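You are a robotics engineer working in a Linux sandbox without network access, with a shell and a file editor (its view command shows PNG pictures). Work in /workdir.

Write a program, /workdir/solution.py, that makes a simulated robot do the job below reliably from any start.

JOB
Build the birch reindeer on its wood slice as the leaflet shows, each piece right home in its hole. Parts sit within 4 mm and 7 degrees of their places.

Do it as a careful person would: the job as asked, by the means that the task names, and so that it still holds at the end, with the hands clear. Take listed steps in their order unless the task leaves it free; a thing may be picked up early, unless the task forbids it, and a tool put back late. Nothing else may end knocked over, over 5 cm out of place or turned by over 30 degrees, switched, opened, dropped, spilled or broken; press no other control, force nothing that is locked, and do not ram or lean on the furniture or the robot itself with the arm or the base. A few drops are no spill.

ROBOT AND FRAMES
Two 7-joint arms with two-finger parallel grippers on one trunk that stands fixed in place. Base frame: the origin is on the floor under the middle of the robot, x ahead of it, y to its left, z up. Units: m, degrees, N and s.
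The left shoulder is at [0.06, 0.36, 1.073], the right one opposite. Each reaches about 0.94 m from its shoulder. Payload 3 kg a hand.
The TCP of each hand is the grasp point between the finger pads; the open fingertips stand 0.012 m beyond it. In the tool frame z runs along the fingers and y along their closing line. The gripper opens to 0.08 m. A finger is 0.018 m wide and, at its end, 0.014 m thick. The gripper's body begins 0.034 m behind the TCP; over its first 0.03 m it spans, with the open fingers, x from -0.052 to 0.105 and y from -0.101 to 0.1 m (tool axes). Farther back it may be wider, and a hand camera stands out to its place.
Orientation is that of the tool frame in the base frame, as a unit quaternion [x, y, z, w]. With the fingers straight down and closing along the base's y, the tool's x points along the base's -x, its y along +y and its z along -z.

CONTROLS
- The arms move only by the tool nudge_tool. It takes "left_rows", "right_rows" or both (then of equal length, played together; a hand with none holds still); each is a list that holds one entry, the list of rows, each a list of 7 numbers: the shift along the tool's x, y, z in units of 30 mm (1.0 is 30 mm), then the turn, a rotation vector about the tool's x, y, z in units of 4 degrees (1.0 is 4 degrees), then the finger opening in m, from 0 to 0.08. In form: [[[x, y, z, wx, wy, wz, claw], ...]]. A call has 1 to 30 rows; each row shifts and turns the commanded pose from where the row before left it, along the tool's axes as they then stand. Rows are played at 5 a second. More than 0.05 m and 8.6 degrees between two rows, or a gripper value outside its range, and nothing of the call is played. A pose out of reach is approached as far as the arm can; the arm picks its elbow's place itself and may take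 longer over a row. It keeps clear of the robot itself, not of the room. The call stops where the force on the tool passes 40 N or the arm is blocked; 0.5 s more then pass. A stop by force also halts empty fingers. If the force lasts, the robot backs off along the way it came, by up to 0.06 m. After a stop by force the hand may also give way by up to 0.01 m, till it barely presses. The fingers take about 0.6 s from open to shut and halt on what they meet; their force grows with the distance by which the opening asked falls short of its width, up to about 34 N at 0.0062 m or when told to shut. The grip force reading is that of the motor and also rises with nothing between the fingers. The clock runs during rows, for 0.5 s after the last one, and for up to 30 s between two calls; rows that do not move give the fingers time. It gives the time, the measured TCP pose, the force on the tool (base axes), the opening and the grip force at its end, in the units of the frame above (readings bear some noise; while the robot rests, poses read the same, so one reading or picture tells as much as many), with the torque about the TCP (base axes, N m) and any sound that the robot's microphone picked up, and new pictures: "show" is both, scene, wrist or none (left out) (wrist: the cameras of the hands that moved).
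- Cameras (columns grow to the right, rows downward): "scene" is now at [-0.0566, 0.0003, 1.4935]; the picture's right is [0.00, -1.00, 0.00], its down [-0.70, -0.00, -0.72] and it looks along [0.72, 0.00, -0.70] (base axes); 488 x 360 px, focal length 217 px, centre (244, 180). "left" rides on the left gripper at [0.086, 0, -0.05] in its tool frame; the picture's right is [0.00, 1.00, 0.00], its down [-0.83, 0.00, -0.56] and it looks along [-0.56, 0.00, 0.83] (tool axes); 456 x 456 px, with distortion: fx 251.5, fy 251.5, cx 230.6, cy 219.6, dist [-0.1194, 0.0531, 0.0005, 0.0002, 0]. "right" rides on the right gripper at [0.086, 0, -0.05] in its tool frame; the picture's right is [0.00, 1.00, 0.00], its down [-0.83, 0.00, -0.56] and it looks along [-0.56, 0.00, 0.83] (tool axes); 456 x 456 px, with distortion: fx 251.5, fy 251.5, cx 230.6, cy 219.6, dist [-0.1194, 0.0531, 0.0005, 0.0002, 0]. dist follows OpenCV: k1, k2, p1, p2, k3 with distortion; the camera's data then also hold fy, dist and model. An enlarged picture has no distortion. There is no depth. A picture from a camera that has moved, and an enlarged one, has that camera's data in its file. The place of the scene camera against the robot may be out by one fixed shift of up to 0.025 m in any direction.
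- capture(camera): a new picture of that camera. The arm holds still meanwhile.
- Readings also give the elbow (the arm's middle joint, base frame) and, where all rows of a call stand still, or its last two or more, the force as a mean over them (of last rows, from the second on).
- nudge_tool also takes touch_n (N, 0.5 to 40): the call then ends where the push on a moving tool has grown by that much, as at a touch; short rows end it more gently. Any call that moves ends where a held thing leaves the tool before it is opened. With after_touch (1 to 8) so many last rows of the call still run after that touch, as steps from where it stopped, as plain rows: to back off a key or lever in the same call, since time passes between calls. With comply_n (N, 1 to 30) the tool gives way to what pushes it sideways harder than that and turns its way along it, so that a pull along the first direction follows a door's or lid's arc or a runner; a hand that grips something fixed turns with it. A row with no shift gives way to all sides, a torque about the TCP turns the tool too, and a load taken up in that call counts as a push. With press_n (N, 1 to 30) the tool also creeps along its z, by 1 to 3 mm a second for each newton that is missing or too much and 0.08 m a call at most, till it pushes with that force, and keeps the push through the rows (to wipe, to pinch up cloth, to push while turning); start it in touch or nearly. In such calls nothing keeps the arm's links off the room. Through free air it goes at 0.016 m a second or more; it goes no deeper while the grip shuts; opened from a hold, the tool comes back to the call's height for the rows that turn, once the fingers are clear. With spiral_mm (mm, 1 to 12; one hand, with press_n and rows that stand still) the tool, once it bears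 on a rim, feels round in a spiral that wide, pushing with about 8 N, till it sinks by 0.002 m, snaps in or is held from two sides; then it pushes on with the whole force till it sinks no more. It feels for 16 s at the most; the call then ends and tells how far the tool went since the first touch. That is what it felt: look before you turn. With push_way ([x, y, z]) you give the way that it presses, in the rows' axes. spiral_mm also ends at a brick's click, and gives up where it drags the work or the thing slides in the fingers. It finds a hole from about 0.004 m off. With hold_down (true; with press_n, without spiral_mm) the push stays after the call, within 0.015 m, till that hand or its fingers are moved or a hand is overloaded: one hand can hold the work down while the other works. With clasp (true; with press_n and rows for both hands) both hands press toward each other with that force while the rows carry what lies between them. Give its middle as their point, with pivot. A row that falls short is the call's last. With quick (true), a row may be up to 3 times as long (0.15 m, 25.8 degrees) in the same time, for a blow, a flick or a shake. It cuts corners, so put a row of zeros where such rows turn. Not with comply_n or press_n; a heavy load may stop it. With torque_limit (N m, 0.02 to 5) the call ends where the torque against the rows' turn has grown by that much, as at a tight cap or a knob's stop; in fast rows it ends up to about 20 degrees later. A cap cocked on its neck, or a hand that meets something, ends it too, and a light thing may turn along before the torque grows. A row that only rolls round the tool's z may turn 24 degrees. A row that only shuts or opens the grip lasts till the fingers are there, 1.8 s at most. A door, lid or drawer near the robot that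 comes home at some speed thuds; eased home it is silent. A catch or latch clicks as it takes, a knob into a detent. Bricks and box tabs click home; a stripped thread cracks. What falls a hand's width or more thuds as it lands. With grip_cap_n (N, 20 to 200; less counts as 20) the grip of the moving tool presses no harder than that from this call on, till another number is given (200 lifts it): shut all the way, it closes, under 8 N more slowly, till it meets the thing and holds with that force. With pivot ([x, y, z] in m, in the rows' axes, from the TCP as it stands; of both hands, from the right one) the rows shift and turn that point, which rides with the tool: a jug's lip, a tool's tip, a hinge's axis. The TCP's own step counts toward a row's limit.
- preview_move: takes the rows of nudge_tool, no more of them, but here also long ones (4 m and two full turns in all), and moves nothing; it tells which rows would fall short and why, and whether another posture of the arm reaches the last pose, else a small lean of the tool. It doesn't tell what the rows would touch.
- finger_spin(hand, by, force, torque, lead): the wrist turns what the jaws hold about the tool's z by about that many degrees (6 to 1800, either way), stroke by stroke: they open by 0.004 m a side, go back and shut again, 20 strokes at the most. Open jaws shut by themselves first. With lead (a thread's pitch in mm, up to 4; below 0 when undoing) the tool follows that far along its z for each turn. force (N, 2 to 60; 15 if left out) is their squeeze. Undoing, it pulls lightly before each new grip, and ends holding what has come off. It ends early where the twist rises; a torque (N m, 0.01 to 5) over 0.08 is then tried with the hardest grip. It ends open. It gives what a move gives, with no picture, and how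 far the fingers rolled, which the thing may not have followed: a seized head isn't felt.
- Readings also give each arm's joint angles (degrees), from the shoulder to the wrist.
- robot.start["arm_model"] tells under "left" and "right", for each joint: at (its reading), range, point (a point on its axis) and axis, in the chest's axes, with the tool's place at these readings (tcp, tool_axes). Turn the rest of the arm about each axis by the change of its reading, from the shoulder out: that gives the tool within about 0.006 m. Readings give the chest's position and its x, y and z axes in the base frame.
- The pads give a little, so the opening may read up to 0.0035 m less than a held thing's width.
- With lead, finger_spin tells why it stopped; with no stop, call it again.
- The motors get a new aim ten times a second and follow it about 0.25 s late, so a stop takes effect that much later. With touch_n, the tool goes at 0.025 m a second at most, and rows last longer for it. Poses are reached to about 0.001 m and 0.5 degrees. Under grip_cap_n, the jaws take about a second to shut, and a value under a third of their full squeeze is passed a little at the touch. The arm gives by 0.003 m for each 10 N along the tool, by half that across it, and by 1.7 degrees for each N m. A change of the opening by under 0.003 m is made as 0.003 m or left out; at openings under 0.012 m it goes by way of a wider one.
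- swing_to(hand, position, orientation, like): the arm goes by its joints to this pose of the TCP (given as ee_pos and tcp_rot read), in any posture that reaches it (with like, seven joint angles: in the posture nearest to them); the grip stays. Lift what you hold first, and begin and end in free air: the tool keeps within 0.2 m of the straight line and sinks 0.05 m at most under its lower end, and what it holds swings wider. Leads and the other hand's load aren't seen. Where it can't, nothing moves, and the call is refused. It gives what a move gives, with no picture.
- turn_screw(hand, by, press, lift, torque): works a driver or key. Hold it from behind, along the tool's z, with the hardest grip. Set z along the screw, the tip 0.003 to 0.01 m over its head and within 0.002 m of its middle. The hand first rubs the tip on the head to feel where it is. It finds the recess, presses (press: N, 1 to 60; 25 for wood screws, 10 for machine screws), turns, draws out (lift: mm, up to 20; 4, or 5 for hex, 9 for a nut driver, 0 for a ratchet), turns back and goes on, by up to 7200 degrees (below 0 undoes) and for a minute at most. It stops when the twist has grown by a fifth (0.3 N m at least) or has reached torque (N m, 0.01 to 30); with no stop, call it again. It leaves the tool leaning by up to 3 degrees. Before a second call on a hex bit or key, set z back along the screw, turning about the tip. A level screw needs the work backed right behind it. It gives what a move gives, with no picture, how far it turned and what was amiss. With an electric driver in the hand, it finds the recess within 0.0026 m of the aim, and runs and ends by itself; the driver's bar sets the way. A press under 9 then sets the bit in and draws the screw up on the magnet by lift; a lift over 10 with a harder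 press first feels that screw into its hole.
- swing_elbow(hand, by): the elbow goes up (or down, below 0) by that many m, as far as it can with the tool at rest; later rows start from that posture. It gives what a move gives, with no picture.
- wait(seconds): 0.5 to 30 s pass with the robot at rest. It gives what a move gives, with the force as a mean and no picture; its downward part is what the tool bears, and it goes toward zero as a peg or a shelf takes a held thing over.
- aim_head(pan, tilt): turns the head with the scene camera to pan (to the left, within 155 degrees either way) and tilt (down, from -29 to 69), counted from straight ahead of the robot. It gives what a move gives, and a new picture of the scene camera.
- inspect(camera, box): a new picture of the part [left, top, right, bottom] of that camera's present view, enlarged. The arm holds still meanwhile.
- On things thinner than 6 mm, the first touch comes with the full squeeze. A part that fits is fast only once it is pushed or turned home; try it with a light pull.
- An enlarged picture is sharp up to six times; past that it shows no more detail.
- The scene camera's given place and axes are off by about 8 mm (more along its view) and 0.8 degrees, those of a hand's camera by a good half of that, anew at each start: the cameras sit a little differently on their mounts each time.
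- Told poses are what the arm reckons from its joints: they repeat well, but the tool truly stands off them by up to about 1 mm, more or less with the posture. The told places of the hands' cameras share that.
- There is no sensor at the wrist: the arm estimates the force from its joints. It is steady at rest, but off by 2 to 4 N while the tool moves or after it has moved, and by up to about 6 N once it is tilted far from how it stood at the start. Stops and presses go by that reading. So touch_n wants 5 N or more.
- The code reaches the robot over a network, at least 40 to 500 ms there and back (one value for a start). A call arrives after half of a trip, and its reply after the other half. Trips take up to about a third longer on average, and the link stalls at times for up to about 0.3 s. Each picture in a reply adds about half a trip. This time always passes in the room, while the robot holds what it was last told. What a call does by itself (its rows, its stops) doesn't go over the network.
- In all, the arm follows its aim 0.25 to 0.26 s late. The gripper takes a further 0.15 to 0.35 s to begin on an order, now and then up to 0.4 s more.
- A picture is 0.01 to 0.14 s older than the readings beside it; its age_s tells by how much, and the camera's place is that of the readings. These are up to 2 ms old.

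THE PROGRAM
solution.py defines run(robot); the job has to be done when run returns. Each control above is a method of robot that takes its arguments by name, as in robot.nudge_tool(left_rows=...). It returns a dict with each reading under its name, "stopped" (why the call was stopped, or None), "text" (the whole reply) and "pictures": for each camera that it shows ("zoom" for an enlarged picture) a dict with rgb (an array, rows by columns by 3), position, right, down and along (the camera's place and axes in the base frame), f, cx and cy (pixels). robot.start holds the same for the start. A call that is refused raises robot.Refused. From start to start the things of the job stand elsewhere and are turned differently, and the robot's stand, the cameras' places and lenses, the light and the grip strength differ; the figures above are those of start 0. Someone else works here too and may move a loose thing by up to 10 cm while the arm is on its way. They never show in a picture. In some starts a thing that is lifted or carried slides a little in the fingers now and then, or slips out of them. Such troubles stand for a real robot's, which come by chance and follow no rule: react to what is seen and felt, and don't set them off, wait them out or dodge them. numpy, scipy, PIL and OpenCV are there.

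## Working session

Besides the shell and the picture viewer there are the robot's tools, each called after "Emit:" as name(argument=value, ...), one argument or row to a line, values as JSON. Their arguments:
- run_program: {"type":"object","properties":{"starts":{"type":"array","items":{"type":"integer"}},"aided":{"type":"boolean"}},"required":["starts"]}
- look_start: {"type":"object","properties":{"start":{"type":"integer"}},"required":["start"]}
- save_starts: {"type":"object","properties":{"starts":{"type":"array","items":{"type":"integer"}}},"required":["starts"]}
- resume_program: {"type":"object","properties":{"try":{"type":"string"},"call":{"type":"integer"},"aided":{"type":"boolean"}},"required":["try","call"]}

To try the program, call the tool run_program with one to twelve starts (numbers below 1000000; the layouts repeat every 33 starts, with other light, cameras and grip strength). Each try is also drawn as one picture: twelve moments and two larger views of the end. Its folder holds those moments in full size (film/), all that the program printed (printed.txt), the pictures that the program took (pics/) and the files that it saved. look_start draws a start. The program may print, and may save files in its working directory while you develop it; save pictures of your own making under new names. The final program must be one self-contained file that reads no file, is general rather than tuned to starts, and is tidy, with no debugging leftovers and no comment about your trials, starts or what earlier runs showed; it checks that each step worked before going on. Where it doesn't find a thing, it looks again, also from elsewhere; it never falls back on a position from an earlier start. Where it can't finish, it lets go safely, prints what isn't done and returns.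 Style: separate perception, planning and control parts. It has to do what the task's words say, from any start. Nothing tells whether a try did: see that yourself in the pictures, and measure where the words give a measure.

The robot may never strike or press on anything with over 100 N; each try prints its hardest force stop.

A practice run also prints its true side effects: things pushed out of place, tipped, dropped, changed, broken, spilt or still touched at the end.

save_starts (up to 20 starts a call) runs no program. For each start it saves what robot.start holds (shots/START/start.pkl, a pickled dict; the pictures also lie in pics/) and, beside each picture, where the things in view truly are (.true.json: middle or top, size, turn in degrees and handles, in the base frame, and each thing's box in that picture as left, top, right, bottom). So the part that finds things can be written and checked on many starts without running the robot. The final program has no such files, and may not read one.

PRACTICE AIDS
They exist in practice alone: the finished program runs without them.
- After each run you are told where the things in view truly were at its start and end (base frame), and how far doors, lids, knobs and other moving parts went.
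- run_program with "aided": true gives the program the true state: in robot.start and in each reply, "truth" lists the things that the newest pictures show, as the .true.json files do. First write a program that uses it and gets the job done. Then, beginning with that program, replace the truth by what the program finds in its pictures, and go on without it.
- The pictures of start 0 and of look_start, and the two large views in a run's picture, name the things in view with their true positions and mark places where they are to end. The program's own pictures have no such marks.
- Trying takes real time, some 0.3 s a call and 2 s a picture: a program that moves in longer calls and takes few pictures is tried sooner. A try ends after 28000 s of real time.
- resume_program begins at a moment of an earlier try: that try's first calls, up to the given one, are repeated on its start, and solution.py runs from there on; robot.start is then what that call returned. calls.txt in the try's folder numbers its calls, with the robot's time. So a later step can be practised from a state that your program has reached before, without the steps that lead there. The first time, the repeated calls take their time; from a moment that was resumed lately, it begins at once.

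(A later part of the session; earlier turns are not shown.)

```bash
cd /workdir && wc -l src/* && cat build.sh && grep -n "^def \|^class " src/40_planning* | head -80 && cat dev/stuck.py
```

```text
    37 src/00_head.py
   199 src/10_geometry.py
   446 src/20_models.py
   261 src/30_perception.py
   333 src/35_edges.py
   671 src/40_planning.py
   118 src/50_control.py
   619 src/60_job.py
  2684 total
#!/bin/bash
cd /workdir; cat src/*.py > prog.py; cp prog.py solution.py
if [ "$1" = dev ]; then cat dev/rec2.py >> solution.py; fi
python -c "import ast;ast.parse(open('/workdir/solution.py').read())"
19:class Arm:
87:class Hand:
132:class World:
218:class Space:
241:def space_of(world, hand, without=()):
247:def tightness(room, ample):
253:def raised(hand, tool, joints, level):
264:class Route:
271:def steps_aside(tool):
277:def polyline(corners, stride):
281:def plan_route(world, hand, goal, floor):
325:class Stand:
331:def plan_stands(space, hand, part, grips, seated=False):
366:def costs(stands):
371:class Transfer:
382:def plan_transfer(world, part, place):
421:def plan_rescue(world, part):
439:def plan_push(world, part):
459:def plan_fetch(world, seat):
469:def plan_facing(world):
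487:def plan_correction(world, part):
499:def plan_put_down(world, hand, wish):
516:def free_spots(world, space, kind, rest):
533:def plan_meeting(world, giver, grip):
554:def plan_outlooks(world, hand, target, distances, room, spins=1, lowest=10):
577:def survey_stations(world, hand):
587:def parking(world, hand):
591:def is_parked(world, hand):
595:def varied(stands, count):
603:def plan_review(world, hand):
621:def plan_side_looks(world, hand, tool):
629:def plan_study(world, part):
636:def plan_peek(world, hand, seat, gate):
657:def plan_witness(world, holder, guides, earlier):
import sys,json; sys.path.insert(0,'/workdir/dev'); sys.path.insert(0,'/workdir'); import state
from solution import *
from builtins import print
def tool(n):
    j=json.load(open(f'/workdir/runs/050_start247/pics/{n}_zoom.json')); R=Rotation.from_matrix(np.array([j['right'],j['down'],j['along']]).T).as_matrix()
    return frame(R,j['position'])@inverse(CAMERA_MOUNT)
def setup():
    b=state.builder('047_start214',29); g=plan_fetch(b.world,SEATS[10])[1].passes[0]
    b=state.builder('047_start214',30); w=b.world
    for h,n in((w.right,715),(w.left,716)):
        h.tool=tool(n); h.joints=h.arm.solve([h.tool])[0][0]
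    return b,w,g
if __name__=='__main__':
    b,w,g=setup()
    for h in w.hands: print(h.name,h.tool[:3,3]*1e3,h.tool[:3,2],np.degrees(h.joints),h.arm.spines(h.joints[None])[0][[0,6]]*1e3)
    h=w.right
    def T(goal,tag):
        try: r=plan_route(w,h,goal,0.11); print(tag,'ok',len(r.up),[p[:3,3].round(2) for p,_ in r.across],r.up[-1][:3,3] if r.up else None)
        except NoRoute as e: print(tag,e)
    T(parking(w,h),'park'); pre=w.left.held.pose@g.pose@shift(z=-APPROACH); print(pre[:3,3],pre[:3,2]); T(pre,'pre')
    print('room now',space_of(w,h).room(h.hulls,h.tool,h.arm.spines(h.joints[None])[0],0.1))
    wit=h.tool; h.tool=parking(w,h); h.joints=h.arm.solve([h.tool])[0][0]; T(wit,'park->witness'); T(pre,'park->pre')
```

```bash
cd /workdir && sed -n 1,325p src/40_planning.py
```

```text
# ======================================================================================
# Planning
# ======================================================================================

APPROACH = 60 * MM          # a hand comes to a part, and leaves it, straight along its fingers from this far
LIFT = 30 * MM              # how far it then takes the part straight up
SHORT_OF_HOME = 1.0 * MM    # how far above its place a part is let go
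ARM_RADIUS = 0.06
ARM_MARGIN = 0.015          # its shape and its posture are known less well than the hand's
EASY_RANGE = np.radians([(-90, -99, -50, 42, -180, -20, -180), (80, 99, 50, 180, 180, 180, 180)])      # elbow up and out
LONGEST_SWING = np.array([35, 35, 35, 45, 70, 50, 110])     # of each joint at one go
ATTITUDES = np.array([turn(apply(turn(Z, towards), X), lean) @ turn(Z, spin) @ DOWN
                      for lean in range(0, 81, 20) for towards in range(0, 360 if lean else 1, 30)
                      for spin in range(0, 360, 30)])


class Arm:
    """Kinematics of one arm, from the robot's own description of it. Joint angles are in radians here."""

    def __init__(self, model, chest):
        self.zero = np.radians(model["at"])
        self.limits = np.radians(model["range"]).T
        self.points = apply(chest, model["point"])
        self.axes = unit(np.array(model["axis"]) @ chest[:3, :3].T)
        self.tool = chest @ frame(Rotation.from_matrix(np.array(model["tool_axes"]).T).as_matrix(), model["tcp"])
        self.shoulder = self.points[0]

    def forward(self, q):
        """Tool poses, joint points and joint axes for rows of joint angles."""
        poses = np.tile(np.eye(4), (len(q), 1, 1))
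        rotation, position = poses[:, :3, :3].copy(), np.zeros((len(q), 3))
        points, axes = np.zeros((2, len(q), 7, 3))
        for j, (point, axis) in enumerate(zip(self.points, self.axes)):
            points[:, j], axes[:, j] = rotation @ point + position, rotation @ axis
            angle, k = (q[:, j] - self.zero[j])[:, None, None], np.cross(np.eye(3), axis)
            rotation = rotation @ (np.eye(3) + np.sin(angle) * k + (1 - np.cos(angle)) * (k @ k))
            position = points[:, j] - rotation @ point
        poses[:, :3, :3], poses[:, :3, 3] = rotation, position
        return poses @ self.tool, points, axes

    def solve(self, goals, seed=None):
        """Elbow-up joint angles for tool poses, and how strained each posture is: inf where there is none."""
        goals = np.asarray(goals)
        reach = goals[:, :3, 3] - 0.207 * goals[:, :3, 2] - self.shoulder
        q = np.tile(np.radians([0, 30, 0, 95, 0, 55, -45]), (len(goals), 1))
        q[:, 0] = np.arctan2(reach[:, 1], reach[:, 0]) * np.sign(self.axes[0, 2])
        q = q if seed is None else np.broadcast_to(seed, q.shape).copy()
        low, high = np.clip(EASY_RANGE, *self.limits)
        low[6], high[6] = -np.inf, np.inf
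        miss, busy = np.ones(len(goals)), np.flatnonzero(np.linalg.norm(reach, axis=1) < 0.81)
        for k in range(30):
            if len(busy):
                step, miss[busy] = self.improve(goals[busy], q[busy], 0.5 if k < 8 else 0.0)
                q[busy] = np.clip(q[busy] + step, low, high)
                busy = busy[(miss[busy] > 0.2 * MM) | (k < 8)]
        middle = self.limits[:, 6].mean()
        q[:, 6] = (q[:, 6] - middle + np.pi) % (2 * np.pi) - np.pi + middle
        _, _, _, elbow, roll, bend, spin = np.degrees(q).T
        spare = np.degrees(self.limits[1, 6] - middle) - np.abs(spin - np.degrees(middle))
        strain = (2 * ramp(elbow, 70, 42) ** 2 + 2 * ramp(elbow, 140, 170) + 0.5 * (roll / 90) ** 2
                  + ramp(bend, 20, -20) ** 2 * 1.5 + 2 * ramp(spare, 45, 12) ** 2)
        return q, np.where((miss < 1 * MM) & (spare > 12) & (np.abs(roll) < 150), strain, np.inf)

    def improve(self, goals, q, ease):
        """A step towards the goals that also eases the rolls of upper arm and forearm, and the miss before it."""
        poses, points, axes = self.forward(q)
        turning = Rotation.from_matrix(goals[:, :3, :3] @ poses[:, :3, :3].transpose(0, 2, 1)).as_rotvec()
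        error = np.concatenate([goals[:, :3, 3] - poses[:, :3, 3], 0.2 * turning], 1)
        slopes = np.concatenate([np.cross(axes, poses[:, None, :3, 3] - points), 0.2 * axes], 2)
        drift = -ease * q * [0, 0, 1, 0, 0.15, 0, 0]
        wanted = error[..., None] - slopes.transpose(0, 2, 1) @ drift[..., None]
        step = drift + (slopes @ np.linalg.solve(slopes.transpose(0, 2, 1) @ slopes + 1e-4 * np.eye(6), wanted))[..., 0]
        return step / np.maximum(1, np.abs(step).max(1, keepdims=True) / 0.5), np.linalg.norm(error, axis=1)

    def spines(self, q):
        """For rows of joint angles, points along the middle of forearm and wrist, and of the bulge on their inner side."""
        poses, points, axes = self.forward(q)
        elbow, wrist, hand = points[:, 3], points[:, 4], points[:, 6]
        forearm = [wrist + f * (elbow - wrist) for f in np.linspace(0, 1, 7)]
        bulge = [point - 0.065 * np.sign(self.shoulder[1]) * axes[:, 5] for point in forearm[:3]]
        return np.stack(forearm + bulge + [(wrist + hand) / 2, hand - 0.03 * poses[:, :3, 2]], 1)


@dataclass(eq=False)
class Hand:
    """What is known of one hand at present."""
    name: str
    arm: Arm
    lens: tuple                     # its camera's focal length, centre and picture width
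    mount: np.ndarray
    tool: np.ndarray = None
    joints: np.ndarray = None
    opening: float = FULLY_OPEN
    load: Thing = None              # what it holds, in the tool frame
    origin: Thing = None            # how that stood before it was taken up

    @property
    def held(self):
        return self.load.at(self.tool)

    @property
    def grip(self):
        return Grip(inverse(self.load.pose), round(self.opening + 2 * MM, 3))

    @property
    def load_leeway(self):
        rolled = self.load.kind in PINS + LOGS and self.origin.pose[2, 2] < 0.9
        return (ROLLED_LEEWAY if rolled else LOAD_LEEWAY).about(self.tool)

    @property
    def hulls(self):
        return gripper_hulls(round(self.opening, 3)) + ([Hull(self.load.solids, 8 * MM)] if self.load else [])

    def solids(self, tool):
        return [s.at(tool) for s in finger_solids(self.opening) + PALM + CAMERA_HOUSING[:1]]

    def surface(self, tool, joints):
        """Points all over the hand, its load and the forearm."""
        shell = ball(ARM_RADIUS / MM).surface(35 * MM)
        return np.concatenate([apply(tool, hull.points) for hull in self.hulls]
                              + [shell + point for point in self.arm.spines(joints[None])[0]])

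    def outlook(self, tool):
        """The view that its camera would have, without a picture."""
        focal, centre, width = self.lens
        return View(np.empty((width, width, 0)), focal, centre, tool, self.mount, self.solids(tool)[:-1])


@dataclass
class World:
    """What is known of the table at present."""
    left: Hand
    right: Hand
    table: float = TABLE_GUESS
    extent: np.ndarray = field(default_factory=lambda: np.array(WORKSPACE).T)   # the corners of where the kit lay at first
    slice: Thing = None
    built: dict = field(default_factory=dict)       # the things in their seats
    loose: list = field(default_factory=list)
    clutter: np.ndarray = field(default_factory=lambda: np.zeros((0, 3)))
    foreign: np.ndarray = field(default_factory=lambda: np.zeros((0, 3)))      # clutter known not to be of the kit
    refuted: list = field(default_factory=list)     # things that a close look did not find where a wide one had
    shunned: list = field(default_factory=list)     # tool poses at which something went wrong

    @property
    def hands(self):
        return self.left, self.right

    def other(self, hand):
        return self.right if hand is self.left else self.left

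    @property
    def reindeer(self):
        return ([self.slice] if self.slice else []) + list(self.built.values())

    def things(self, without=()):
        return [t for t in self.reindeer + self.loose if t not in without]

    def within(self, points, margin):
        return ((points[:, :2] > self.extent[0] - margin) & (points[:, :2] < self.extent[1] + margin)).all(1)

    def on_table(self, points):
        return bool(self.within(points, 5 * MM).all())

    def over_slice(self, point):
        return bool(self.slice) and np.linalg.norm((point - self.slice.position)[:2]) < SLICE.solids[0].radius

    def ground_under(self, point):
        return self.table + SLICE_HEIGHT * self.over_slice(point)

    def survey(self, views):
        """What wide views show of the places that the kit's parts can have got to."""
        taken = cKDTree(self.foreign[:, :2])
        return Survey(views, self.table, lambda points: self.within(points, 0.1) & (taken.query(points[:, :2])[0] > 5 * MM))

    def blockers(self, without=()):
        """All that may stand in a camera's way, but for the hands."""
        top = box((0, -2000, -50), (2000, 2000, 0)).at(shift(z=self.table))
        return [top] + [s for t in self.things(without) for s in t.solids]

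    def borne_by(self, thing):
        """A built thing, and for the body or the head also what is built onto it."""
        parents = {BODY: (BODY, HEAD), HEAD: (HEAD,)}.get(thing.kind, ())
        return [thing] + [t for seat, t in self.built.items() if seat.parent in parents]

    def riding_on(self, thing):
        """A built thing, and all that is taken to move with it."""
        return [thing] + [t for t in self.reindeer if t is not thing] if thing.kind in (SLICE, BODY) else self.borne_by(thing)

    def bears(self, seat):
        """Whether what carries a seat is there."""
        return all(any(t.kind is kind for t in self.reindeer) for kind in (seat.parent, *seat.guides) if kind is not seat.kind)

    def move_together(self, things, pose):
        """Moves things as one, so that the first has this pose."""
        change = pose @ inverse(things[0].pose)
        for thing in things:
            thing.pose = change @ thing.pose

    def place_of(self, seat):
        parent = next(t for t in self.reindeer if t.kind is seat.parent)
        return Thing(seat.kind, parent.pose @ seat.pose)

    def settled_in(self, seat):
        """Where a part is expected once it has been let go in its seat."""
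        return Thing(seat.kind, self.place_of(seat).pose @ seat.sag)

    def guides(self, seat):
        return [t for t in self.reindeer if t.kind in seat.guides]

    def site(self, seat, hand):
        """Points around the mouth of a seat, and of the part that a hand brings to it."""
        points = np.concatenate([t.points for t in self.guides(seat)])
        return np.concatenate([points[np.linalg.norm(points - self.place_of(seat).mouth, axis=1) < 55 * MM], hand.held.points])


class Space:
    """The room that the hands have to move in."""

    def __init__(self, world, without=(), extra=()):
        self.ground_under, self.shunned = world.ground_under, world.shunned
        self.points = np.concatenate([world.clutter, *[t.points for t in world.things(without)], *extra])
        self.tree = cKDTree(self.points)

    def room(self, hulls, tool, spine, enough):
        """How clear a hand and its forearm are of the ground, and of all else."""
        lowest = min((hull.points @ tool[2, :3]).min() for hull in hulls) + tool[2, 3]
        berth = ARM_RADIUS + ARM_MARGIN
        arm = self.tree.query(spine, distance_upper_bound=berth + enough)[0].min() - berth
        return (min(lowest, spine[:, 2].min() - ARM_RADIUS) - self.ground_under(tool[:3, 3]),
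                min(arm, room_around(hulls, (self.points - tool[:3, 3]) @ tool[:3, :3], enough)))

    def around(self, point):
        """The same, for hands that stay close to a point; quicker to ask."""
        part = copy.copy(self)
        part.points = self.points[np.linalg.norm(self.points - point, axis=1) < 0.3]
        return part


def space_of(world, hand, without=()):
    """The room that one hand has while the other stays where it is."""
    other = world.other(hand)
    return Space(world, without, [other.surface(other.tool, other.joints)])


def tightness(room, ample):
    return 4 * max(0.0, 1 - room / ample) ** 3 if room > 0.7 * MM else np.inf


# ---------- routes ----------

def raised(hand, tool, joints, level):
    """The tool lifted till all that it carries is above a level, and drawn in if the arm needs that."""
    lowest = min(apply(tool, hull.points)[:, 2].min() for hull in hand.hulls)
    inward = unit((hand.arm.shoulder - tool[:3, 3]) * (1, 1, 0))
    poses = [moved(tool, max(0.0, level - lowest) * Z + pull * inward) for pull in (0, 0.02, 0.05, 0.09)]
    q, strain = hand.arm.solve(poses, joints)
    first = np.argmax(np.isfinite(strain))
    return poses[first], q[first]


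@dataclass
class Route:
    """Tool poses on the way up, tool poses with their joint angles across, and tool poses on the way down."""
    up: list
    across: list
    down: list


def steps_aside(tool):
    """Offsets by which a hand may get out from under something before it rises; the first is none."""
    level = [apply(turn(Z, heading(-tool[:3, 2]) + angle), X) for angle in (0, 60, -60, 120, -120, 180)]
    return [0 * Z] + [length * way for length in (0.05, 0.1) for way in (-tool[:3, 2], *level)]


def polyline(corners, stride):
    return [pose for a, b in zip(corners, corners[1:]) if gap(a, b)[0] > 0.1 * MM for pose in line(a, b, stride)]


def plan_route(world, hand, goal, floor):
    """The way of a hand to a goal, as low over a floor as there is room."""
    arm, hulls, space, stride = hand.arm, hand.hulls, space_of(world, hand), (25 if hand.load else 42) * MM
    (goal_joints,), (strain,) = arm.solve([goal])
    if not np.isfinite(strain):
        raise NoRoute(f"the {hand.name} hand cannot reach where it has to go")

    def rooms(poses, q):
        return (min(space.room(hulls, pose, spine, 30 * MM)) for pose, spine in zip(poses, arm.spines(q)))

    def ascent(end, joints, offsets, level, needed):
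        """The corners of a way from an end of the route up to a level, and the joint angles there. Offsets
        that lead to no free way are struck off, as they would not for a higher level either."""
        needed = min(needed, next(rooms([end], joints[None])) - 1 * MM)
        while offsets:
            foot = moved(end, offsets[0])
            top, top_joints = raised(hand, foot, joints, level)
            poses = polyline([end, foot, top], 15 * MM) + [top]
            q, strain = arm.solve(poses, joints)
            if (np.isfinite(strain).all() or not offsets[0].any()) and all(room >= needed for room in rooms(poses, q)):
                return [end, foot, top], top_joints
            del offsets[0]
        return None, None

    levels = ([0.0] if gap(hand.tool, goal)[0] < 0.1 else []) + list(world.table + np.arange(floor, 0.42, 0.04))
    for wide, narrow in ((25 * MM, 8 * MM), (10 * MM, 2 * MM)):
        exits, entries = steps_aside(hand.tool), steps_aside(goal)
        for level in levels:
            (up, qa), (down, qb) = (ascent(hand.tool, hand.joints, exits, level, narrow),
                                    ascent(goal, goal_joints, entries, level, narrow))
            if not (up and down):
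                break
            swings = int((np.degrees(np.abs(qb - qa)) / LONGEST_SWING).max()) + 1
            q = np.linspace(qa, qb, 14 * swings + 1)
            poses = arm.forward(q)[0]
            if all(room >= wide for room in rooms(poses, q)):
                across = list(zip([*poses[14:-1:14], down[-1]], q[14::14]))
                return Route(polyline(up, stride), across, polyline(down[::-1], stride))
    raise NoRoute(f"there is no free way for the {hand.name} hand")


# ---------- where to take and to put a part ----------

@dataclass
class Stand:
```

```bash
cd /workdir && sed -n 1,330p src/60_job.py
```

```text
# ======================================================================================
# The job
# ======================================================================================

GATE = 2 * MM               # how far before its hole a part is lined up
LEAST_SUPPORT = 0.42        # below this a sighting is not believed
PROUD_LIMIT = 2.5 * MM      # a part that stands farther out of its hole is pushed home
SWAY_LIMIT = 3 * MM         # a body that has swayed farther on its legs is set straight
GROPING = [(0, 0), (0, 0), (0, 1.2), (0, -1.2), (1.2, 0), (-1.2, 0)]       # the aim in mm after so many misses


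@dataclass
class Fault:
    """How a part in its hole is out of its place."""
    proud: float = 0.0
    twist: float = 0.0
    sway: np.ndarray = field(default_factory=lambda: np.zeros(3))


class Builder:
    """Carries out the leaflet's steps, checks each, and starts over from what it sees when one goes wrong."""

    def __init__(self, robot):
        self.rig = Rig(robot)
        self.world = World(*self.rig.hands)
        self.prepared = self.approved = False
        self.pushes = collections.Counter()     # how often each part has had to be pushed home

    @property
    def open_seats(self):
        return [seat for seat in SEATS if seat not in self.world.built]

    @property
    def holder(self):
        return next((hand for hand in self.world.hands if hand.load), None)

    def work(self):
        setbacks = collections.Counter()
        while not self.approved and sum(setbacks.values()) < 36 and max(setbacks.values(), default=0) < 12:
            try:
                if not self.prepared:
                    self.prepare()
                elif setbacks:
                    self.take_stock(setbacks[len(self.world.built)])
                if not (self.world.built or self.holder):
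                    self.lay_out()
                while self.open_seats:
                    self.add(self.open_seats[0])
                self.approve()
            except Trouble as trouble:
                print(f"Setback: {trouble}.")
                setbacks[len(self.world.built)] += 1

    def wind_up(self):
        """Lets go safely, draws the hands back and tells how things stand."""
        for hand in sorted(self.world.hands, key=lambda h: bool(h.load)):
            try:
                if hand.load:
                    self.put_down(hand)
                self.park(hand)
            except Trouble as trouble:
                print(f"Not done: clearing the {hand.name} hand, as {trouble}.")
        if self.approved:
            print("The reindeer is built, and every piece was seen in its place.")
        else:
            print("Not done:", ", ".join(seat.kind.name for seat in self.open_seats) or "the final check")

    # ---------- moving about ----------

    def travel(self, hand, goal, floor=0.11):
        """Goes to a goal, and higher up if the robot refuses the way."""
        for rise in (0, 0.08):
            with contextlib.suppress(Refusal):
                return self.rig.follow(hand, self.clear_way(hand, goal, floor + rise))
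        return self.rig.follow(hand, self.clear_way(hand, goal, 0.3))

    def clear_way(self, hand, goal, floor):
        """A route to a goal. The other hand makes way if it has to and is empty."""
        world, other = self.world, self.world.other(hand)
        try:
            return plan_route(world, hand, goal, floor)
        except NoRoute:
            if other.load or is_parked(world, other):
                raise
        self.rig.follow(other, plan_route(world, other, parking(world, other), floor))
        return plan_route(world, hand, goal, floor)

    def visit(self, hand, goals, floor=0.11):
        """Goes to those of the goals in turn to which there is a free way, and yields at each."""
        for goal in goals:
            with contextlib.suppress(NoRoute):
                self.travel(hand, goal, floor)
                yield hand

    def go_to_any(self, hand, goals):
        """Goes to the first of the goals to which there is a free way, and tells whether there was one."""
        return next(self.visit(hand, goals), None) is not None

    @contextlib.contextmanager
    def trying(self, tool):
        """Notes a tool pose as one to be avoided, if what is done with it goes wrong."""
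        try:
            yield
        except Trouble:
            self.world.shunned.append(tool)
            raise

    def park(self, hand, floor=0.11):
        if not hand.load:
            if not is_parked(self.world, hand):
                self.travel(hand, parking(self.world, hand), floor)
            self.rig.set_fingers(hand, FULLY_OPEN)

    def take(self, hand, tool, grip):
        """Comes in along the fingers and shuts them on a part; backs out again if that does not feel right."""
        before = tool @ shift(z=-APPROACH)
        self.rig.glide(hand, before, 8 * MM)
        try:
            if self.rig.home_in(hand, tool, tool[:3, 3], tool[:3, 2], (8 * MM, 3 * MM), touch_n=12) > 2.2 * MM:
                raise Trouble(f"something keeps the {hand.name} hand from its goal")
            self.rig.set_fingers(hand, 0.0)
            if not max(0.0 if grip.rough else grip.width - 5 * MM, 2 * MM) < hand.opening < grip.width + 2 * MM:
                raise Trouble(f"the fingers shut to {hand.opening / MM:.1f} mm, not to {grip.width / MM:.0f} mm")
        except Trouble:
            self.rig.set_fingers(hand, grip.opening)
            self.rig.glide(hand, before, 8 * MM)
            raise

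    def let_go(self, hand, opening):
        hand.load = None
        self.rig.set_fingers(hand, opening)
        if hand.opening < opening - 3 * MM:
            self.rig.play(hand, [self.rig.aim[hand]], rest=4)
        with contextlib.suppress(NoRoute):
            self.rig.glide(hand, self.rig.aim[hand] @ shift(z=-APPROACH), 8 * MM, rest=3)

    # ---------- finding things ----------

    def prepare(self):
        """Finds the slice, tunes both cameras on it, and finds all else."""
        world = self.world
        views = self.look_over_table()
        survey = world.survey([view for _, view in views])
        found = survey.find({SLICE: 1})
        if not found:
            raise Trouble("the wood slice is not to be seen")
        world.slice, world.clutter = found[0], survey.clutter(found)
        poses = [self.tune_camera(hand) for hand in world.hands]
        world.slice.pose = twisted(poses[0], difference(*poses) / 2)
        world.table = world.slice.position[2] - SLICE_HEIGHT
        self.find_parts([replace(view, mount=hand.mount) for hand, view in views])
        footprints = np.concatenate([t.points[:, :2] for t in world.things() if t.kind is not ANTLER])
        world.extent = np.array([footprints.min(0), footprints.max(0)])
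        self.prepared = True

    def look_over_table(self):
        views, floor = [], TALLEST + 0.02
        for hand in self.world.hands:
            self.park(self.world.other(hand), floor)
            self.rig.set_fingers(hand, FULLY_OPEN)
            for _ in self.visit(hand, survey_stations(self.world, hand), floor):
                views.append((hand, self.rig.wide_picture(hand)))
        return views

    def tune_camera(self, hand):
        """Learns how a camera sits on its hand from views of the slice, and gives the slice's pose."""
        world = self.world
        self.park(world.other(hand))
        tools = varied(plan_outlooks(world, hand, world.slice.position, (0.18, 0.24), 45 * MM, 6), 6)
        views = [self.rig.close_up(hand, world.slice.points, 15 * MM) for _ in self.visit(hand, tools)]
        pose = world.slice.pose
        for search, leeway in ((measure_strayed, UNTUNED_LEEWAY), (measure, ARMS_LEEWAY)):
            sightings = {view: search([EdgeFinder(view, [])], SLICE, pose, leeway) for view in views}
            sightings = {view: sighting for view, sighting in sightings.items() if sighting.support > LEAST_SUPPORT}
            if len(sightings) < 4:
                raise Trouble(f"the {hand.name} camera shows the slice too seldom")
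            mount, pose, misfit = calibrate(list(sightings), list(sightings.values()))
            views = [replace(view, mount=mount) for view in views]
        if misfit > 0.8 * MM:
            raise Trouble(f"the {hand.name} camera's views of the slice disagree by {misfit / MM:.1f} mm")
        hand.mount, world.slice.pose = mount, pose
        return pose

    def find_parts(self, views):
        world, survey = self.world, self.world.survey(views)
        wanted = {kind: kind.count - sum(t.kind is kind for t in world.reindeer) for kind in KINDS}
        world.loose = survey.find(wanted, world.reindeer, world.refuted)
        for part in world.loose:
            if (pose := part.kind.at_rest(part.pose, world.ground_under(part.position))) is not None:
                part.pose = part.kind.tidied(pose)
        world.clutter = survey.clutter(world.things())
        if not len(world.foreign) and len(world.loose) == sum(wanted.values()):
            world.foreign = world.clutter

    def take_stock(self, failures):
        """After a setback: finds out anew where the reindeer is, what is on it, and where the loose parts are."""
        world = self.world
        if self.holder:
            with contextlib.suppress(NoRoute):
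                self.park(world.other(self.holder))
            if failures < 3:
                self.back_away(self.holder)
                self.mend(self.find_reindeer(world.other(self.holder)))
                return
            self.put_down(self.holder)
        if failures % 4 == 0:
            world.foreign = np.zeros((0, 3))        # a part may have been taken for clutter
        views = [view for _, view in self.look_over_table()]
        faults = self.find_reindeer(world.hands[failures % 2], views)
        self.find_parts(views)
        self.mend(faults)

    def back_away(self, hand):
        """Takes a loaded hand up and towards its shoulder, out of the other camera's way."""
        inward = unit((hand.arm.shoulder - self.world.slice.position) * (1, 1, 0))
        spot = self.world.slice.position + 0.16 * inward + 0.2 * Z
        self.go_to_any(hand, [frame(attitude[:3, :3], spot) for attitude in (hand.tool, DOWN)])

    def find_reindeer(self, hand, wide_views=()):
        world = self.world
        self.park(world.other(hand))
        self.rig.set_fingers(hand, FULLY_OPEN)
        if not wide_views:
            tools = varied(plan_outlooks(world, hand, world.slice.position, (0.4,), 80 * MM, lowest=50), 3)
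            wide_views = [self.rig.wide_picture(hand) for _ in self.visit(hand, tools, 0.2)]
        for found in world.survey(wide_views).find({SLICE: 1}):
            offset = (found.position - world.slice.position) * (1, 1, 0)
            if np.linalg.norm(offset) > 8 * MM:
                world.move_together(world.reindeer, moved(world.slice.pose, offset))
        return self.review(hand)

    def review(self, hand):
        """Looks at the reindeer from two sides and brings the list of its parts up to date. Gives their faults."""
        world, views, faults = self.world, self.look_at_reindeer(hand), {}
        if any(seat.kind is BODY for seat in world.built):
            self.recheck_slice(views)
        for seat in self.open_seats:
            seen = self.sight(seat, world.settled_in(seat), views)
            if seen.samples < 40 or seen.support < 0.55:
                break
            world.built[seat] = Thing(seat.kind, seen.pose)
            print(f"The {seat.kind.name} is in its hole after all.")
        hidden_neck = any(seat.kind is HEAD for seat in world.built)
        for seat in [seat for seat in SEATS if seat in world.built and not (seat.kind is NECK and hidden_neck)]:
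            faults[seat] = self.check(seat, views) if world.bears(seat) else None
            if faults[seat] is None:
                print(f"The {seat.kind.name} is no longer in its place.")
                del world.built[seat], faults[seat]
        return faults

    def look_at_reindeer(self, hand):
        """Finds where the reindeer stands as a whole, and gives views of it that agree with that."""
        world, views = self.world, []
        for _ in self.visit(hand, plan_review(world, hand)):
            firm = [t for t in world.reindeer if t.kind in (SLICE, LEG, BODY)]
            shown = world.reindeer + [world.place_of(seat) for seat in self.open_seats[:1]]
            view = self.rig.close_up(hand, np.concatenate([t.points for t in shown]), 20 * MM)
            finder = EdgeFinder(view, world.blockers(firm) + (self.holder.held.solids if self.holder else []))
            base = joined(firm)
            seen = (measure([finder], base.kind, base.pose, GUIDE_LEEWAY) if views
                    else measure_turned([finder], base.kind, base.pose, GUIDE_LEEWAY, base.pose))
            if seen.support > 0.35:
                if not views:
                    world.move_together(world.reindeer, seen.pose)
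                views.append(replace(view, tool=world.slice.pose @ inverse(seen.pose) @ view.tool))
        if not views:
            raise Trouble("the slice and what stands on it are not to be seen where they were")
        return views

    def recheck_slice(self, views):
        """Measures the slice by itself, as the body can sway over it on its legs."""
        world = self.world
        finders = [EdgeFinder(view, world.blockers([world.slice])) for view in views]
        seen = measure_strayed(finders, SLICE, world.slice.pose, STANDING_LEEWAY)
        if seen.support > 0.55:
            world.slice.pose = moved(world.slice.pose, (seen.pose[:3, 3] - world.slice.position) * (1, 1, 0))

    def sight(self, seat, part, views):
        """Measures a part that is thought to be in its seat. The head may have turned, and the body swayed."""
        if seat.kind is HEAD:
            finders = [EdgeFinder(view, self.world.blockers(self.world.borne_by(part))) for view in views]
            return measure_turned(finders, HEAD, part.pose, WOBBLE_LEEWAY.about(part.pose), frame(None, part.tip))
        finders = [EdgeFinder(view, self.world.blockers([part])) for view in views]
        seen = measure(finders, seat.kind, part.pose, SEATED_LEEWAY.about(part.pose))
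        if seat.kind is BODY and seen.support < 0.6:
            return max(seen, measure_strayed(finders, BODY, part.pose, STANDING_LEEWAY), key=lambda s: s.support)
        return seen

    def check(self, seat, views):
        """What is amiss with a part in its hole; None if it is not there."""
        world = self.world
        part, place = world.built[seat], world.place_of(seat)
        seen = self.sight(seat, part, views)
        if seen.samples < 25:
            return Fault()
        if seen.support < 0.3:
            return None
        world.move_together(world.borne_by(part), seen.pose)
        offset, twist = part.tip - place.tip, heading(part.pose[:3, 0] @ place.pose[:3, :3])
        return Fault(offset @ place.pose[:3, 2], twist * (not seat.kind.spins), offset * (1, 1, 0) * (seat.kind is BODY))

    def look_closely(self, hand, part):
        return self.rig.close_up(hand, part.points, (20 if part.kind in PINS else 14) * MM)

    def examine(self, hand, part, tool):
        """Measures a loose part from one side and from the tool pose at which the hand then waits."""
        views = [self.look_closely(hand, part)] if self.go_to_any(hand, plan_side_looks(self.world, hand, tool)) else []
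        self.travel(hand, tool)
        self.verify(part, views + [self.look_closely(hand, part)])

    def study(self, part):
        """Measures a loose part from wherever it can be seen."""
        hand, tools = plan_study(self.world, part)
        self.park(self.world.other(hand))
        self.rig.set_fingers(hand, FULLY_OPEN)
        views = [self.look_closely(hand, part) for _ in self.visit(hand, tools)]
        if views:
            self.verify(part, views)

    def verify(self, part, views):
        """Corrects the pose of a loose part by close views of it. It has to be there still in the last."""
        world, kind = self.world, part.kind
        finders = [EdgeFinder(view, world.blockers([part])) for view in views]
        seen = measure_loose(finders, part, world.ground_under(part.position))
        if seen.support < LEAST_SUPPORT:
            world.refuted.append(part)
        latest = fit(finders[-1:], kind, seen.pose, seen.pose, STILL_LEEWAY)
        if seen.support < LEAST_SUPPORT or (latest.samples > 15 and latest.support < 0.35):
```

```bash
cd /workdir && sed -n 330,620p src/60_job.py
```

```text
        if seen.support < LEAST_SUPPORT or (latest.samples > 15 and latest.support < 0.35):
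            raise Trouble(f"the {kind.name} is not where it was")
        part.pose = kind.tidied(seen.pose)

    # ---------- one step of the leaflet ----------

    def lay_out(self):
        """Decides which way the reindeer faces, and moves out what it would hem in."""
        world = self.world
        world.slice.pose, hemmed_in = plan_facing(world)
        for part, _ in itertools.product(hemmed_in, range(5)):
            if part in world.loose and np.isfinite((transfer := plan_rescue(world, part)).cost):
                self.fetch(part, transfer)

    def add(self, seat):
        if self.holder and self.holder.load.kind is not seat.kind:
            self.put_down(self.holder)
        tried = []
        while not self.holder and len(tried) < 6:
            part, transfer = plan_fetch(self.world, seat)
            if part and not np.isfinite(transfer.cost):
                self.study(part)
                part, transfer = plan_fetch(self.world, seat)
            if not np.isfinite(transfer.cost):
                raise Trouble(f"no way was found to bring the {seat.kind.name} to its place" if part
                              else f"no {seat.kind.name} is to be seen")
            self.fetch(part, transfer)
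            tried.append(transfer.tool)
        if not self.holder:
            self.world.shunned += tried
            raise Trouble(f"the {seat.kind.name} could not be taken up")
        self.put_in(self.holder, seat)
        print(f"The {seat.kind.name} is in.")

    def fetch(self, part, transfer):
        """Takes up a part. Ends with empty hands if it lies otherwise than thought, or has to be moved first."""
        world, rig = self.world, self.rig
        hand, planned = transfer.hand, part.pose
        self.park(world.other(hand))
        rig.set_fingers(hand, transfer.grip.opening)
        with self.trying(transfer.tool):
            self.examine(hand, part, transfer.tool @ shift(z=-APPROACH))
            tool = part.kind.aligned(part.pose, planned) @ inverse(planned) @ transfer.tool
            room = Space(world, [part]).room(hand.hulls, tool, hand.arm.spines(hand.joints[None])[0], 2 * MM)
            if not near(tool, transfer.tool, 6 * MM, 6) or min(room) < 0:
                return
            if transfer.push is not None:
                self.push_along(hand, part, tool, transfer.push)
                return
            self.take(hand, tool, transfer.grip)
        world.loose.remove(part)
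        hand.load, hand.origin = centred(part.at(inverse(hand.tool)), transfer.grip), part
        rig.push(hand, LIFT * transfer.grip.way_up(tool), 6 * MM)
        for grip in transfer.passes:
            self.pass_on(self.holder, grip)
        if transfer.stopover is not None:
            self.put_down(hand, transfer.stopover)

    def push_along(self, hand, part, tool, offset):
        """Sets the fingers behind a part and slides it over the table."""
        try:
            self.rig.home_in(hand, tool, tool[:3, 3], tool[:3, 2], (8 * MM,), touch_n=12)
            self.rig.glide(hand, moved(self.rig.aim[hand], offset + PUSH_GAP * unit(offset)), 4 * MM, touch_n=15)
            part.pose = moved(part.pose, offset)
        finally:
            self.rig.push(hand, -PUSH_GAP * unit(offset), 4 * MM)
            self.let_go(hand, self.rig.claw[hand])

    def hover(self, hand, wish):
        """Brings a load over a place to leave it. Gives it as it is to lie there, and how far to feel the way down."""
        tool = plan_put_down(self.world, hand, wish)
        part = hand.load.at(tool)
        drop = (19 if part.kind in BLOCKS and abs(part.pose[2, 2]) > 0.9 else 3) * MM
        self.travel(hand, moved(tool, (drop + 20 * MM) * Z))
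        return part, drop

    def put_down(self, hand, wish=None):
        """Sets what a hand holds on the table, or back into its block. If it turns out to sit otherwise in the
        fingers than was thought, the hand's pose is planned anew."""
        world, rig, assumed = self.world, self.rig, hand.load.pose
        part, drop = self.hover(hand, wish)
        with contextlib.suppress(Trouble):
            self.look_at_load(hand)
        self.park(world.other(hand))
        if not near(assumed, hand.load.pose, 5 * MM, 4):
            part, drop = self.hover(hand, part.pose)
        over = moved(part.pose @ inverse(hand.load.pose), drop * Z)
        with contextlib.suppress(Trouble):
            rig.home_in(hand, over, part.tip + drop * Z, -Z, (6 * MM, 3 * MM), touch_n=10)
            rig.glide(hand, moved(rig.aim[hand], -drop * Z), 1.3 * MM, touch_n=8)
        world.loose.append(part)
        self.let_go(hand, hand.grip.opening if hand.load else FULLY_OPEN)

    def pass_on(self, giver, grip):
        """Has the other hand take a part over by a given grip."""
        world, taker = self.world, self.world.other(giver)
        self.park(taker)
        self.travel(giver, plan_meeting(world, giver, grip))
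        self.look_at_load(giver)
        self.rig.set_fingers(taker, grip.opening)
        self.travel(taker, giver.held.pose @ grip.pose @ shift(z=-APPROACH))
        finder = EdgeFinder(self.rig.close_up(taker, giver.held.points, 10 * MM), world.blockers())
        seen = measure([finder], giver.load.kind, giver.held.pose, PASSING_LEEWAY.about(giver.tool))
        if seen.support < 0.35:
            raise Trouble(f"the {taker.name} camera does not show the {giver.load.kind.name} in the other hand")
        self.take(taker, seen.pose @ grip.pose, grip)
        taker.load, taker.origin = centred(Thing(giver.load.kind, inverse(taker.tool) @ seen.pose), grip), giver.origin
        self.let_go(giver, giver.grip.opening)
        self.park(giver)

    def side_views(self, holder, points, count, guides=()):
        """So many pictures by the other hand of these points of a load, each from where it adds most."""
        witness, views = self.world.other(holder), []
        self.rig.set_fingers(witness, FULLY_OPEN)
        while len(views) < count and self.go_to_any(witness, plan_witness(self.world, holder, guides, views)[:12]):
            views.append(self.rig.close_up(witness, points, 8 * MM))
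        return views

    def joint_views(self, hand, points, error):
        """Pictures of these points by a hand, and by the other hand if the error of its arm is known."""
        views = [self.rig.close_up(hand, points, 8 * MM)]
        return views + ([] if error is None else [self.rig.close_up(self.world.other(hand), points, 8 * MM).shifted(error)])

    def look_at_load(self, hand):
        self.weigh_up(hand, self.side_views(hand, hand.held.points, 1) + [self.rig.close_up(hand, hand.held.points, 8 * MM)])

    def weigh_up(self, hand, views):
        """Measures how a part sits in the fingers."""
        seen = measure_held([EdgeFinder(view, self.world.blockers()) for view in views], hand.held, hand.tool, hand.load_leeway)
        if seen.support < 0.35:
            raise Trouble(f"the pictures do not show how the {hand.load.kind.name} sits in the fingers")
        hand.load = Thing(hand.load.kind, inverse(hand.tool) @ seen.pose)

    def find_guides(self, hand, seat, views):
        """Measures the built parts that show where a seat is. Gives them as one thing, its leeway and what may hide it."""
        world, guides = self.world, self.world.guides(seat)
        guide, blockers = joined(guides), world.blockers(guides) + hand.held.solids
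        leeway = WOBBLE_LEEWAY.about(guide.pose) if seat.parent is HEAD else GUIDE_LEEWAY
        seen = measure([EdgeFinder(view, blockers) for view in views], guide.kind, guide.pose, leeway)
        if seen.support < LEAST_SUPPORT:
            raise Trouble(f"the {guide.kind.name} is not where it was")
        world.move_together(world.riding_on(guides[0]), seen.pose)
        return Thing(guide.kind, seen.pose), leeway, blockers

    def line_up(self, hand, seat):
        """Measures a seat and the part for it in the same pictures, from three sides for a snug fit. Gives the
        error of the other arm where that has come to stand, if the pictures tell it."""
        world, site = self.world, self.world.site(seat, hand)
        others = self.side_views(hand, site, 1 + seat.snug, world.guides(seat))
        own, errors = self.rig.close_up(hand, site, 8 * MM), {}
        guide, leeway, blockers = self.find_guides(hand, seat, [own])
        mouth = world.place_of(seat).mouth
        for view in others:
            also = measure([EdgeFinder(view, blockers)], guide.kind, guide.pose, replace(leeway, shifts=ARMS_LEEWAY.shifts))
            if also.support > LEAST_SUPPORT:
                errors[view] = mouth - apply(also.pose @ inverse(guide.pose), mouth)
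        self.weigh_up(hand, [own] + [view.shifted(error) for view, error in errors.items()])
        if not errors:
            return None
        subjects = (guide, leeway, blockers), (hand.held, hand.load_leeway, world.blockers())
        (guide_pose, load_pose), errors = fit_together(own, errors, subjects)
        world.move_together(world.riding_on(world.guides(seat)[0]), guide_pose)
        hand.load.pose = inverse(hand.tool) @ load_pose
        return errors.get(others[-1])

    def put_in(self, hand, seat):
        """Brings a held part before its hole, lines it up by sight, slides it home and lets go."""
        world, misses = self.world, 0
        for _ in range(len(GROPING)):
            place = world.place_of(seat)
            stand, = plan_stands(Space(world), hand, place, [hand.grip], True)
            if not np.isfinite(stand.cost):
                self.put_down(hand)
                raise Trouble(f"the {seat.kind.name} cannot be put in as it is held")
            turned = frame((inverse(place.pose) @ stand.tool @ hand.load.pose)[:3, :3])
            self.park(world.other(hand))
            with self.trying(stand.tool):
                self.travel(hand, plan_peek(world, hand, seat, moved(stand.tool, (seat.kind.entry + GATE) * place.pose[:3, 2])))
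            error = self.line_up(hand, seat)
            home = world.place_of(seat).pose @ at_mm(*GROPING[misses]) @ turned @ inverse(hand.load.pose)
            if near(home, stand.tool, 7 * MM, 5):
                if self.slide_in(hand, seat, home, error):
                    break
                misses += 1
        else:
            raise Trouble(f"the {seat.kind.name} does not go into its hole")
        world.built[seat] = part = world.settled_in(seat)
        self.let_go(hand, hand.grip.opening)
        fault = self.check(seat, self.joint_views(hand, part.points, error))
        if fault is None:
            del world.built[seat]
            raise Trouble(f"the {seat.kind.name} is not in its hole")
        self.mend({seat: fault})

    def slide_in(self, hand, seat, home, error):
        """Slides a part into its hole in short stages; backs out and gives False if it does not enter."""
        rig, place = self.rig, self.world.place_of(seat)
        out, entry = place.pose[:3, 2], seat.kind.entry
        gate = moved(home, (entry + GATE) * out)
        over = moved(gate, max(8 * MM, (hand.tool[:3, 3] - gate[:3, 3]) @ out) * out)
        rig.play(hand, line(rig.aim[hand], over, 8 * MM, 2.0))
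        for _ in range(3 if seat.snug else 1):
            if rig.home_in(hand, gate, place.mouth, -out, np.array((7, 4.5, 3, 1.5) if seat.snug else (5, 2)) * MM) < 0.65 * MM:
                break
        aim, depth = rig.aim[hand], -GATE
        stages = np.linspace(4.5 * MM, entry - SHORT_OF_HOME * out[2], int(entry / (6 * MM)) + 1)
        try:
            for count, stage in enumerate(stages):
                rig.glide(hand, moved(aim, -(GATE + stage) * out), 1.3 * MM)
                if seat.snug and count < 2:
                    depth = 0.0
                    if not self.has_entered(hand, seat, error, stage / 2):
                        break
                depth = entry - (hand.tool[:3, 3] - home[:3, 3]) @ out
                if stage - depth > 2 * MM:
                    break
        except Trouble:
            if not hand.load:
                raise
        if depth < 5 * MM:
            rig.glide(hand, over, 2.5 * MM)
            return False
        rig.push(hand, max(0.0, (hand.tool[:3, 3] - rig.aim[hand][:3, 3]) @ out - 0.5 * MM) * out, 2 * MM)
        return True

    def has_entered(self, hand, seat, error, depth):
        """Whether pictures show the part's plug so deep in the hole, rather than pushing the work away or giving way."""
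        views = self.joint_views(hand, self.world.site(seat, hand), error)
        self.find_guides(hand, seat, views)
        self.weigh_up(hand, views)
        place = self.world.place_of(seat)
        offset = (hand.held.tip - place.mouth) @ place.pose[:3, :3]
        return np.hypot(offset[0], offset[1]) < 1 * MM + depth / 2 and offset[2] < -depth

    def mend(self, faults, final=False):
        """Corrects the first part that is not right home or not straight, and gives its seat if there is one."""
        for seat, fault in sorted(faults.items(), key=lambda item: item[0].kind is LEG):
            twisted_head = seat.kind is HEAD and abs(fault.twist) > (2 if final else 6)
            if fault.proud > PROUD_LIMIT or twisted_head or (final and np.linalg.norm(fault.sway) > SWAY_LIMIT):
                self.correct(seat, fault)
                return seat
        return None

    def correct(self, seat, fault):
        """Takes hold of a part in its hole, if a free hand can reach it, to set it straight and push it home.
        The joints' play takes up some of a push, so each goes farther than the one before."""
        world, part = self.world, self.world.built[seat]
        hand, handle, grip, tool = plan_correction(world, part)
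        if tool is None:
            return
        self.park(world.other(hand))
        self.rig.set_fingers(hand, grip.opening)
        self.travel(hand, tool @ shift(z=-APPROACH))
        finder = EdgeFinder(self.rig.close_up(hand, handle.points, 10 * MM), world.blockers([handle]))
        error = measure([finder], handle.kind, handle.pose, ARMS_LEEWAY).pose @ inverse(handle.pose)
        self.take(hand, error @ tool, grip)
        axis = error @ frame(part.pose[:3, :3], part.tip)
        down = shift(z=-max(0.0, fault.proud - SHORT_OF_HOME))
        change = shift(*-fault.sway) @ axis @ down @ turn(Z, -fault.twist) @ inverse(axis)
        self.pushes[seat] += 1
        beyond = -2 * MM * min(self.pushes[seat], 3) * (fault.proud > PROUD_LIMIT) * axis[:3, 2]
        try:
            self.rig.play(hand, line(self.rig.aim[hand], moved(change @ self.rig.aim[hand], beyond), 0.7 * MM, 0.7), rest=2)
            world.move_together(world.borne_by(part), change @ part.pose)
        finally:
            self.let_go(hand, grip.opening)

    def approve(self):
        """Looks the finished reindeer over, and mends what is not right home or not straight."""
        world = self.world
        for attempt in range(4):
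            hand = sorted(world.hands, key=lambda h: np.linalg.norm(h.arm.shoulder - world.slice.position))[attempt % 2]
            self.park(world.other(hand))
            self.rig.set_fingers(hand, FULLY_OPEN)
            faults = self.review(hand)
            if self.open_seats:
                raise Trouble("a part has come off again")
            wrong = self.mend(faults, final=True)
            if not wrong:
                self.approved = True
                return
        raise Trouble(f"the {wrong.kind.name} does not stay right in its place")


def run(robot):
    builder = Builder(robot)
    try:
        builder.work()
    finally:
        builder.wind_up()
```

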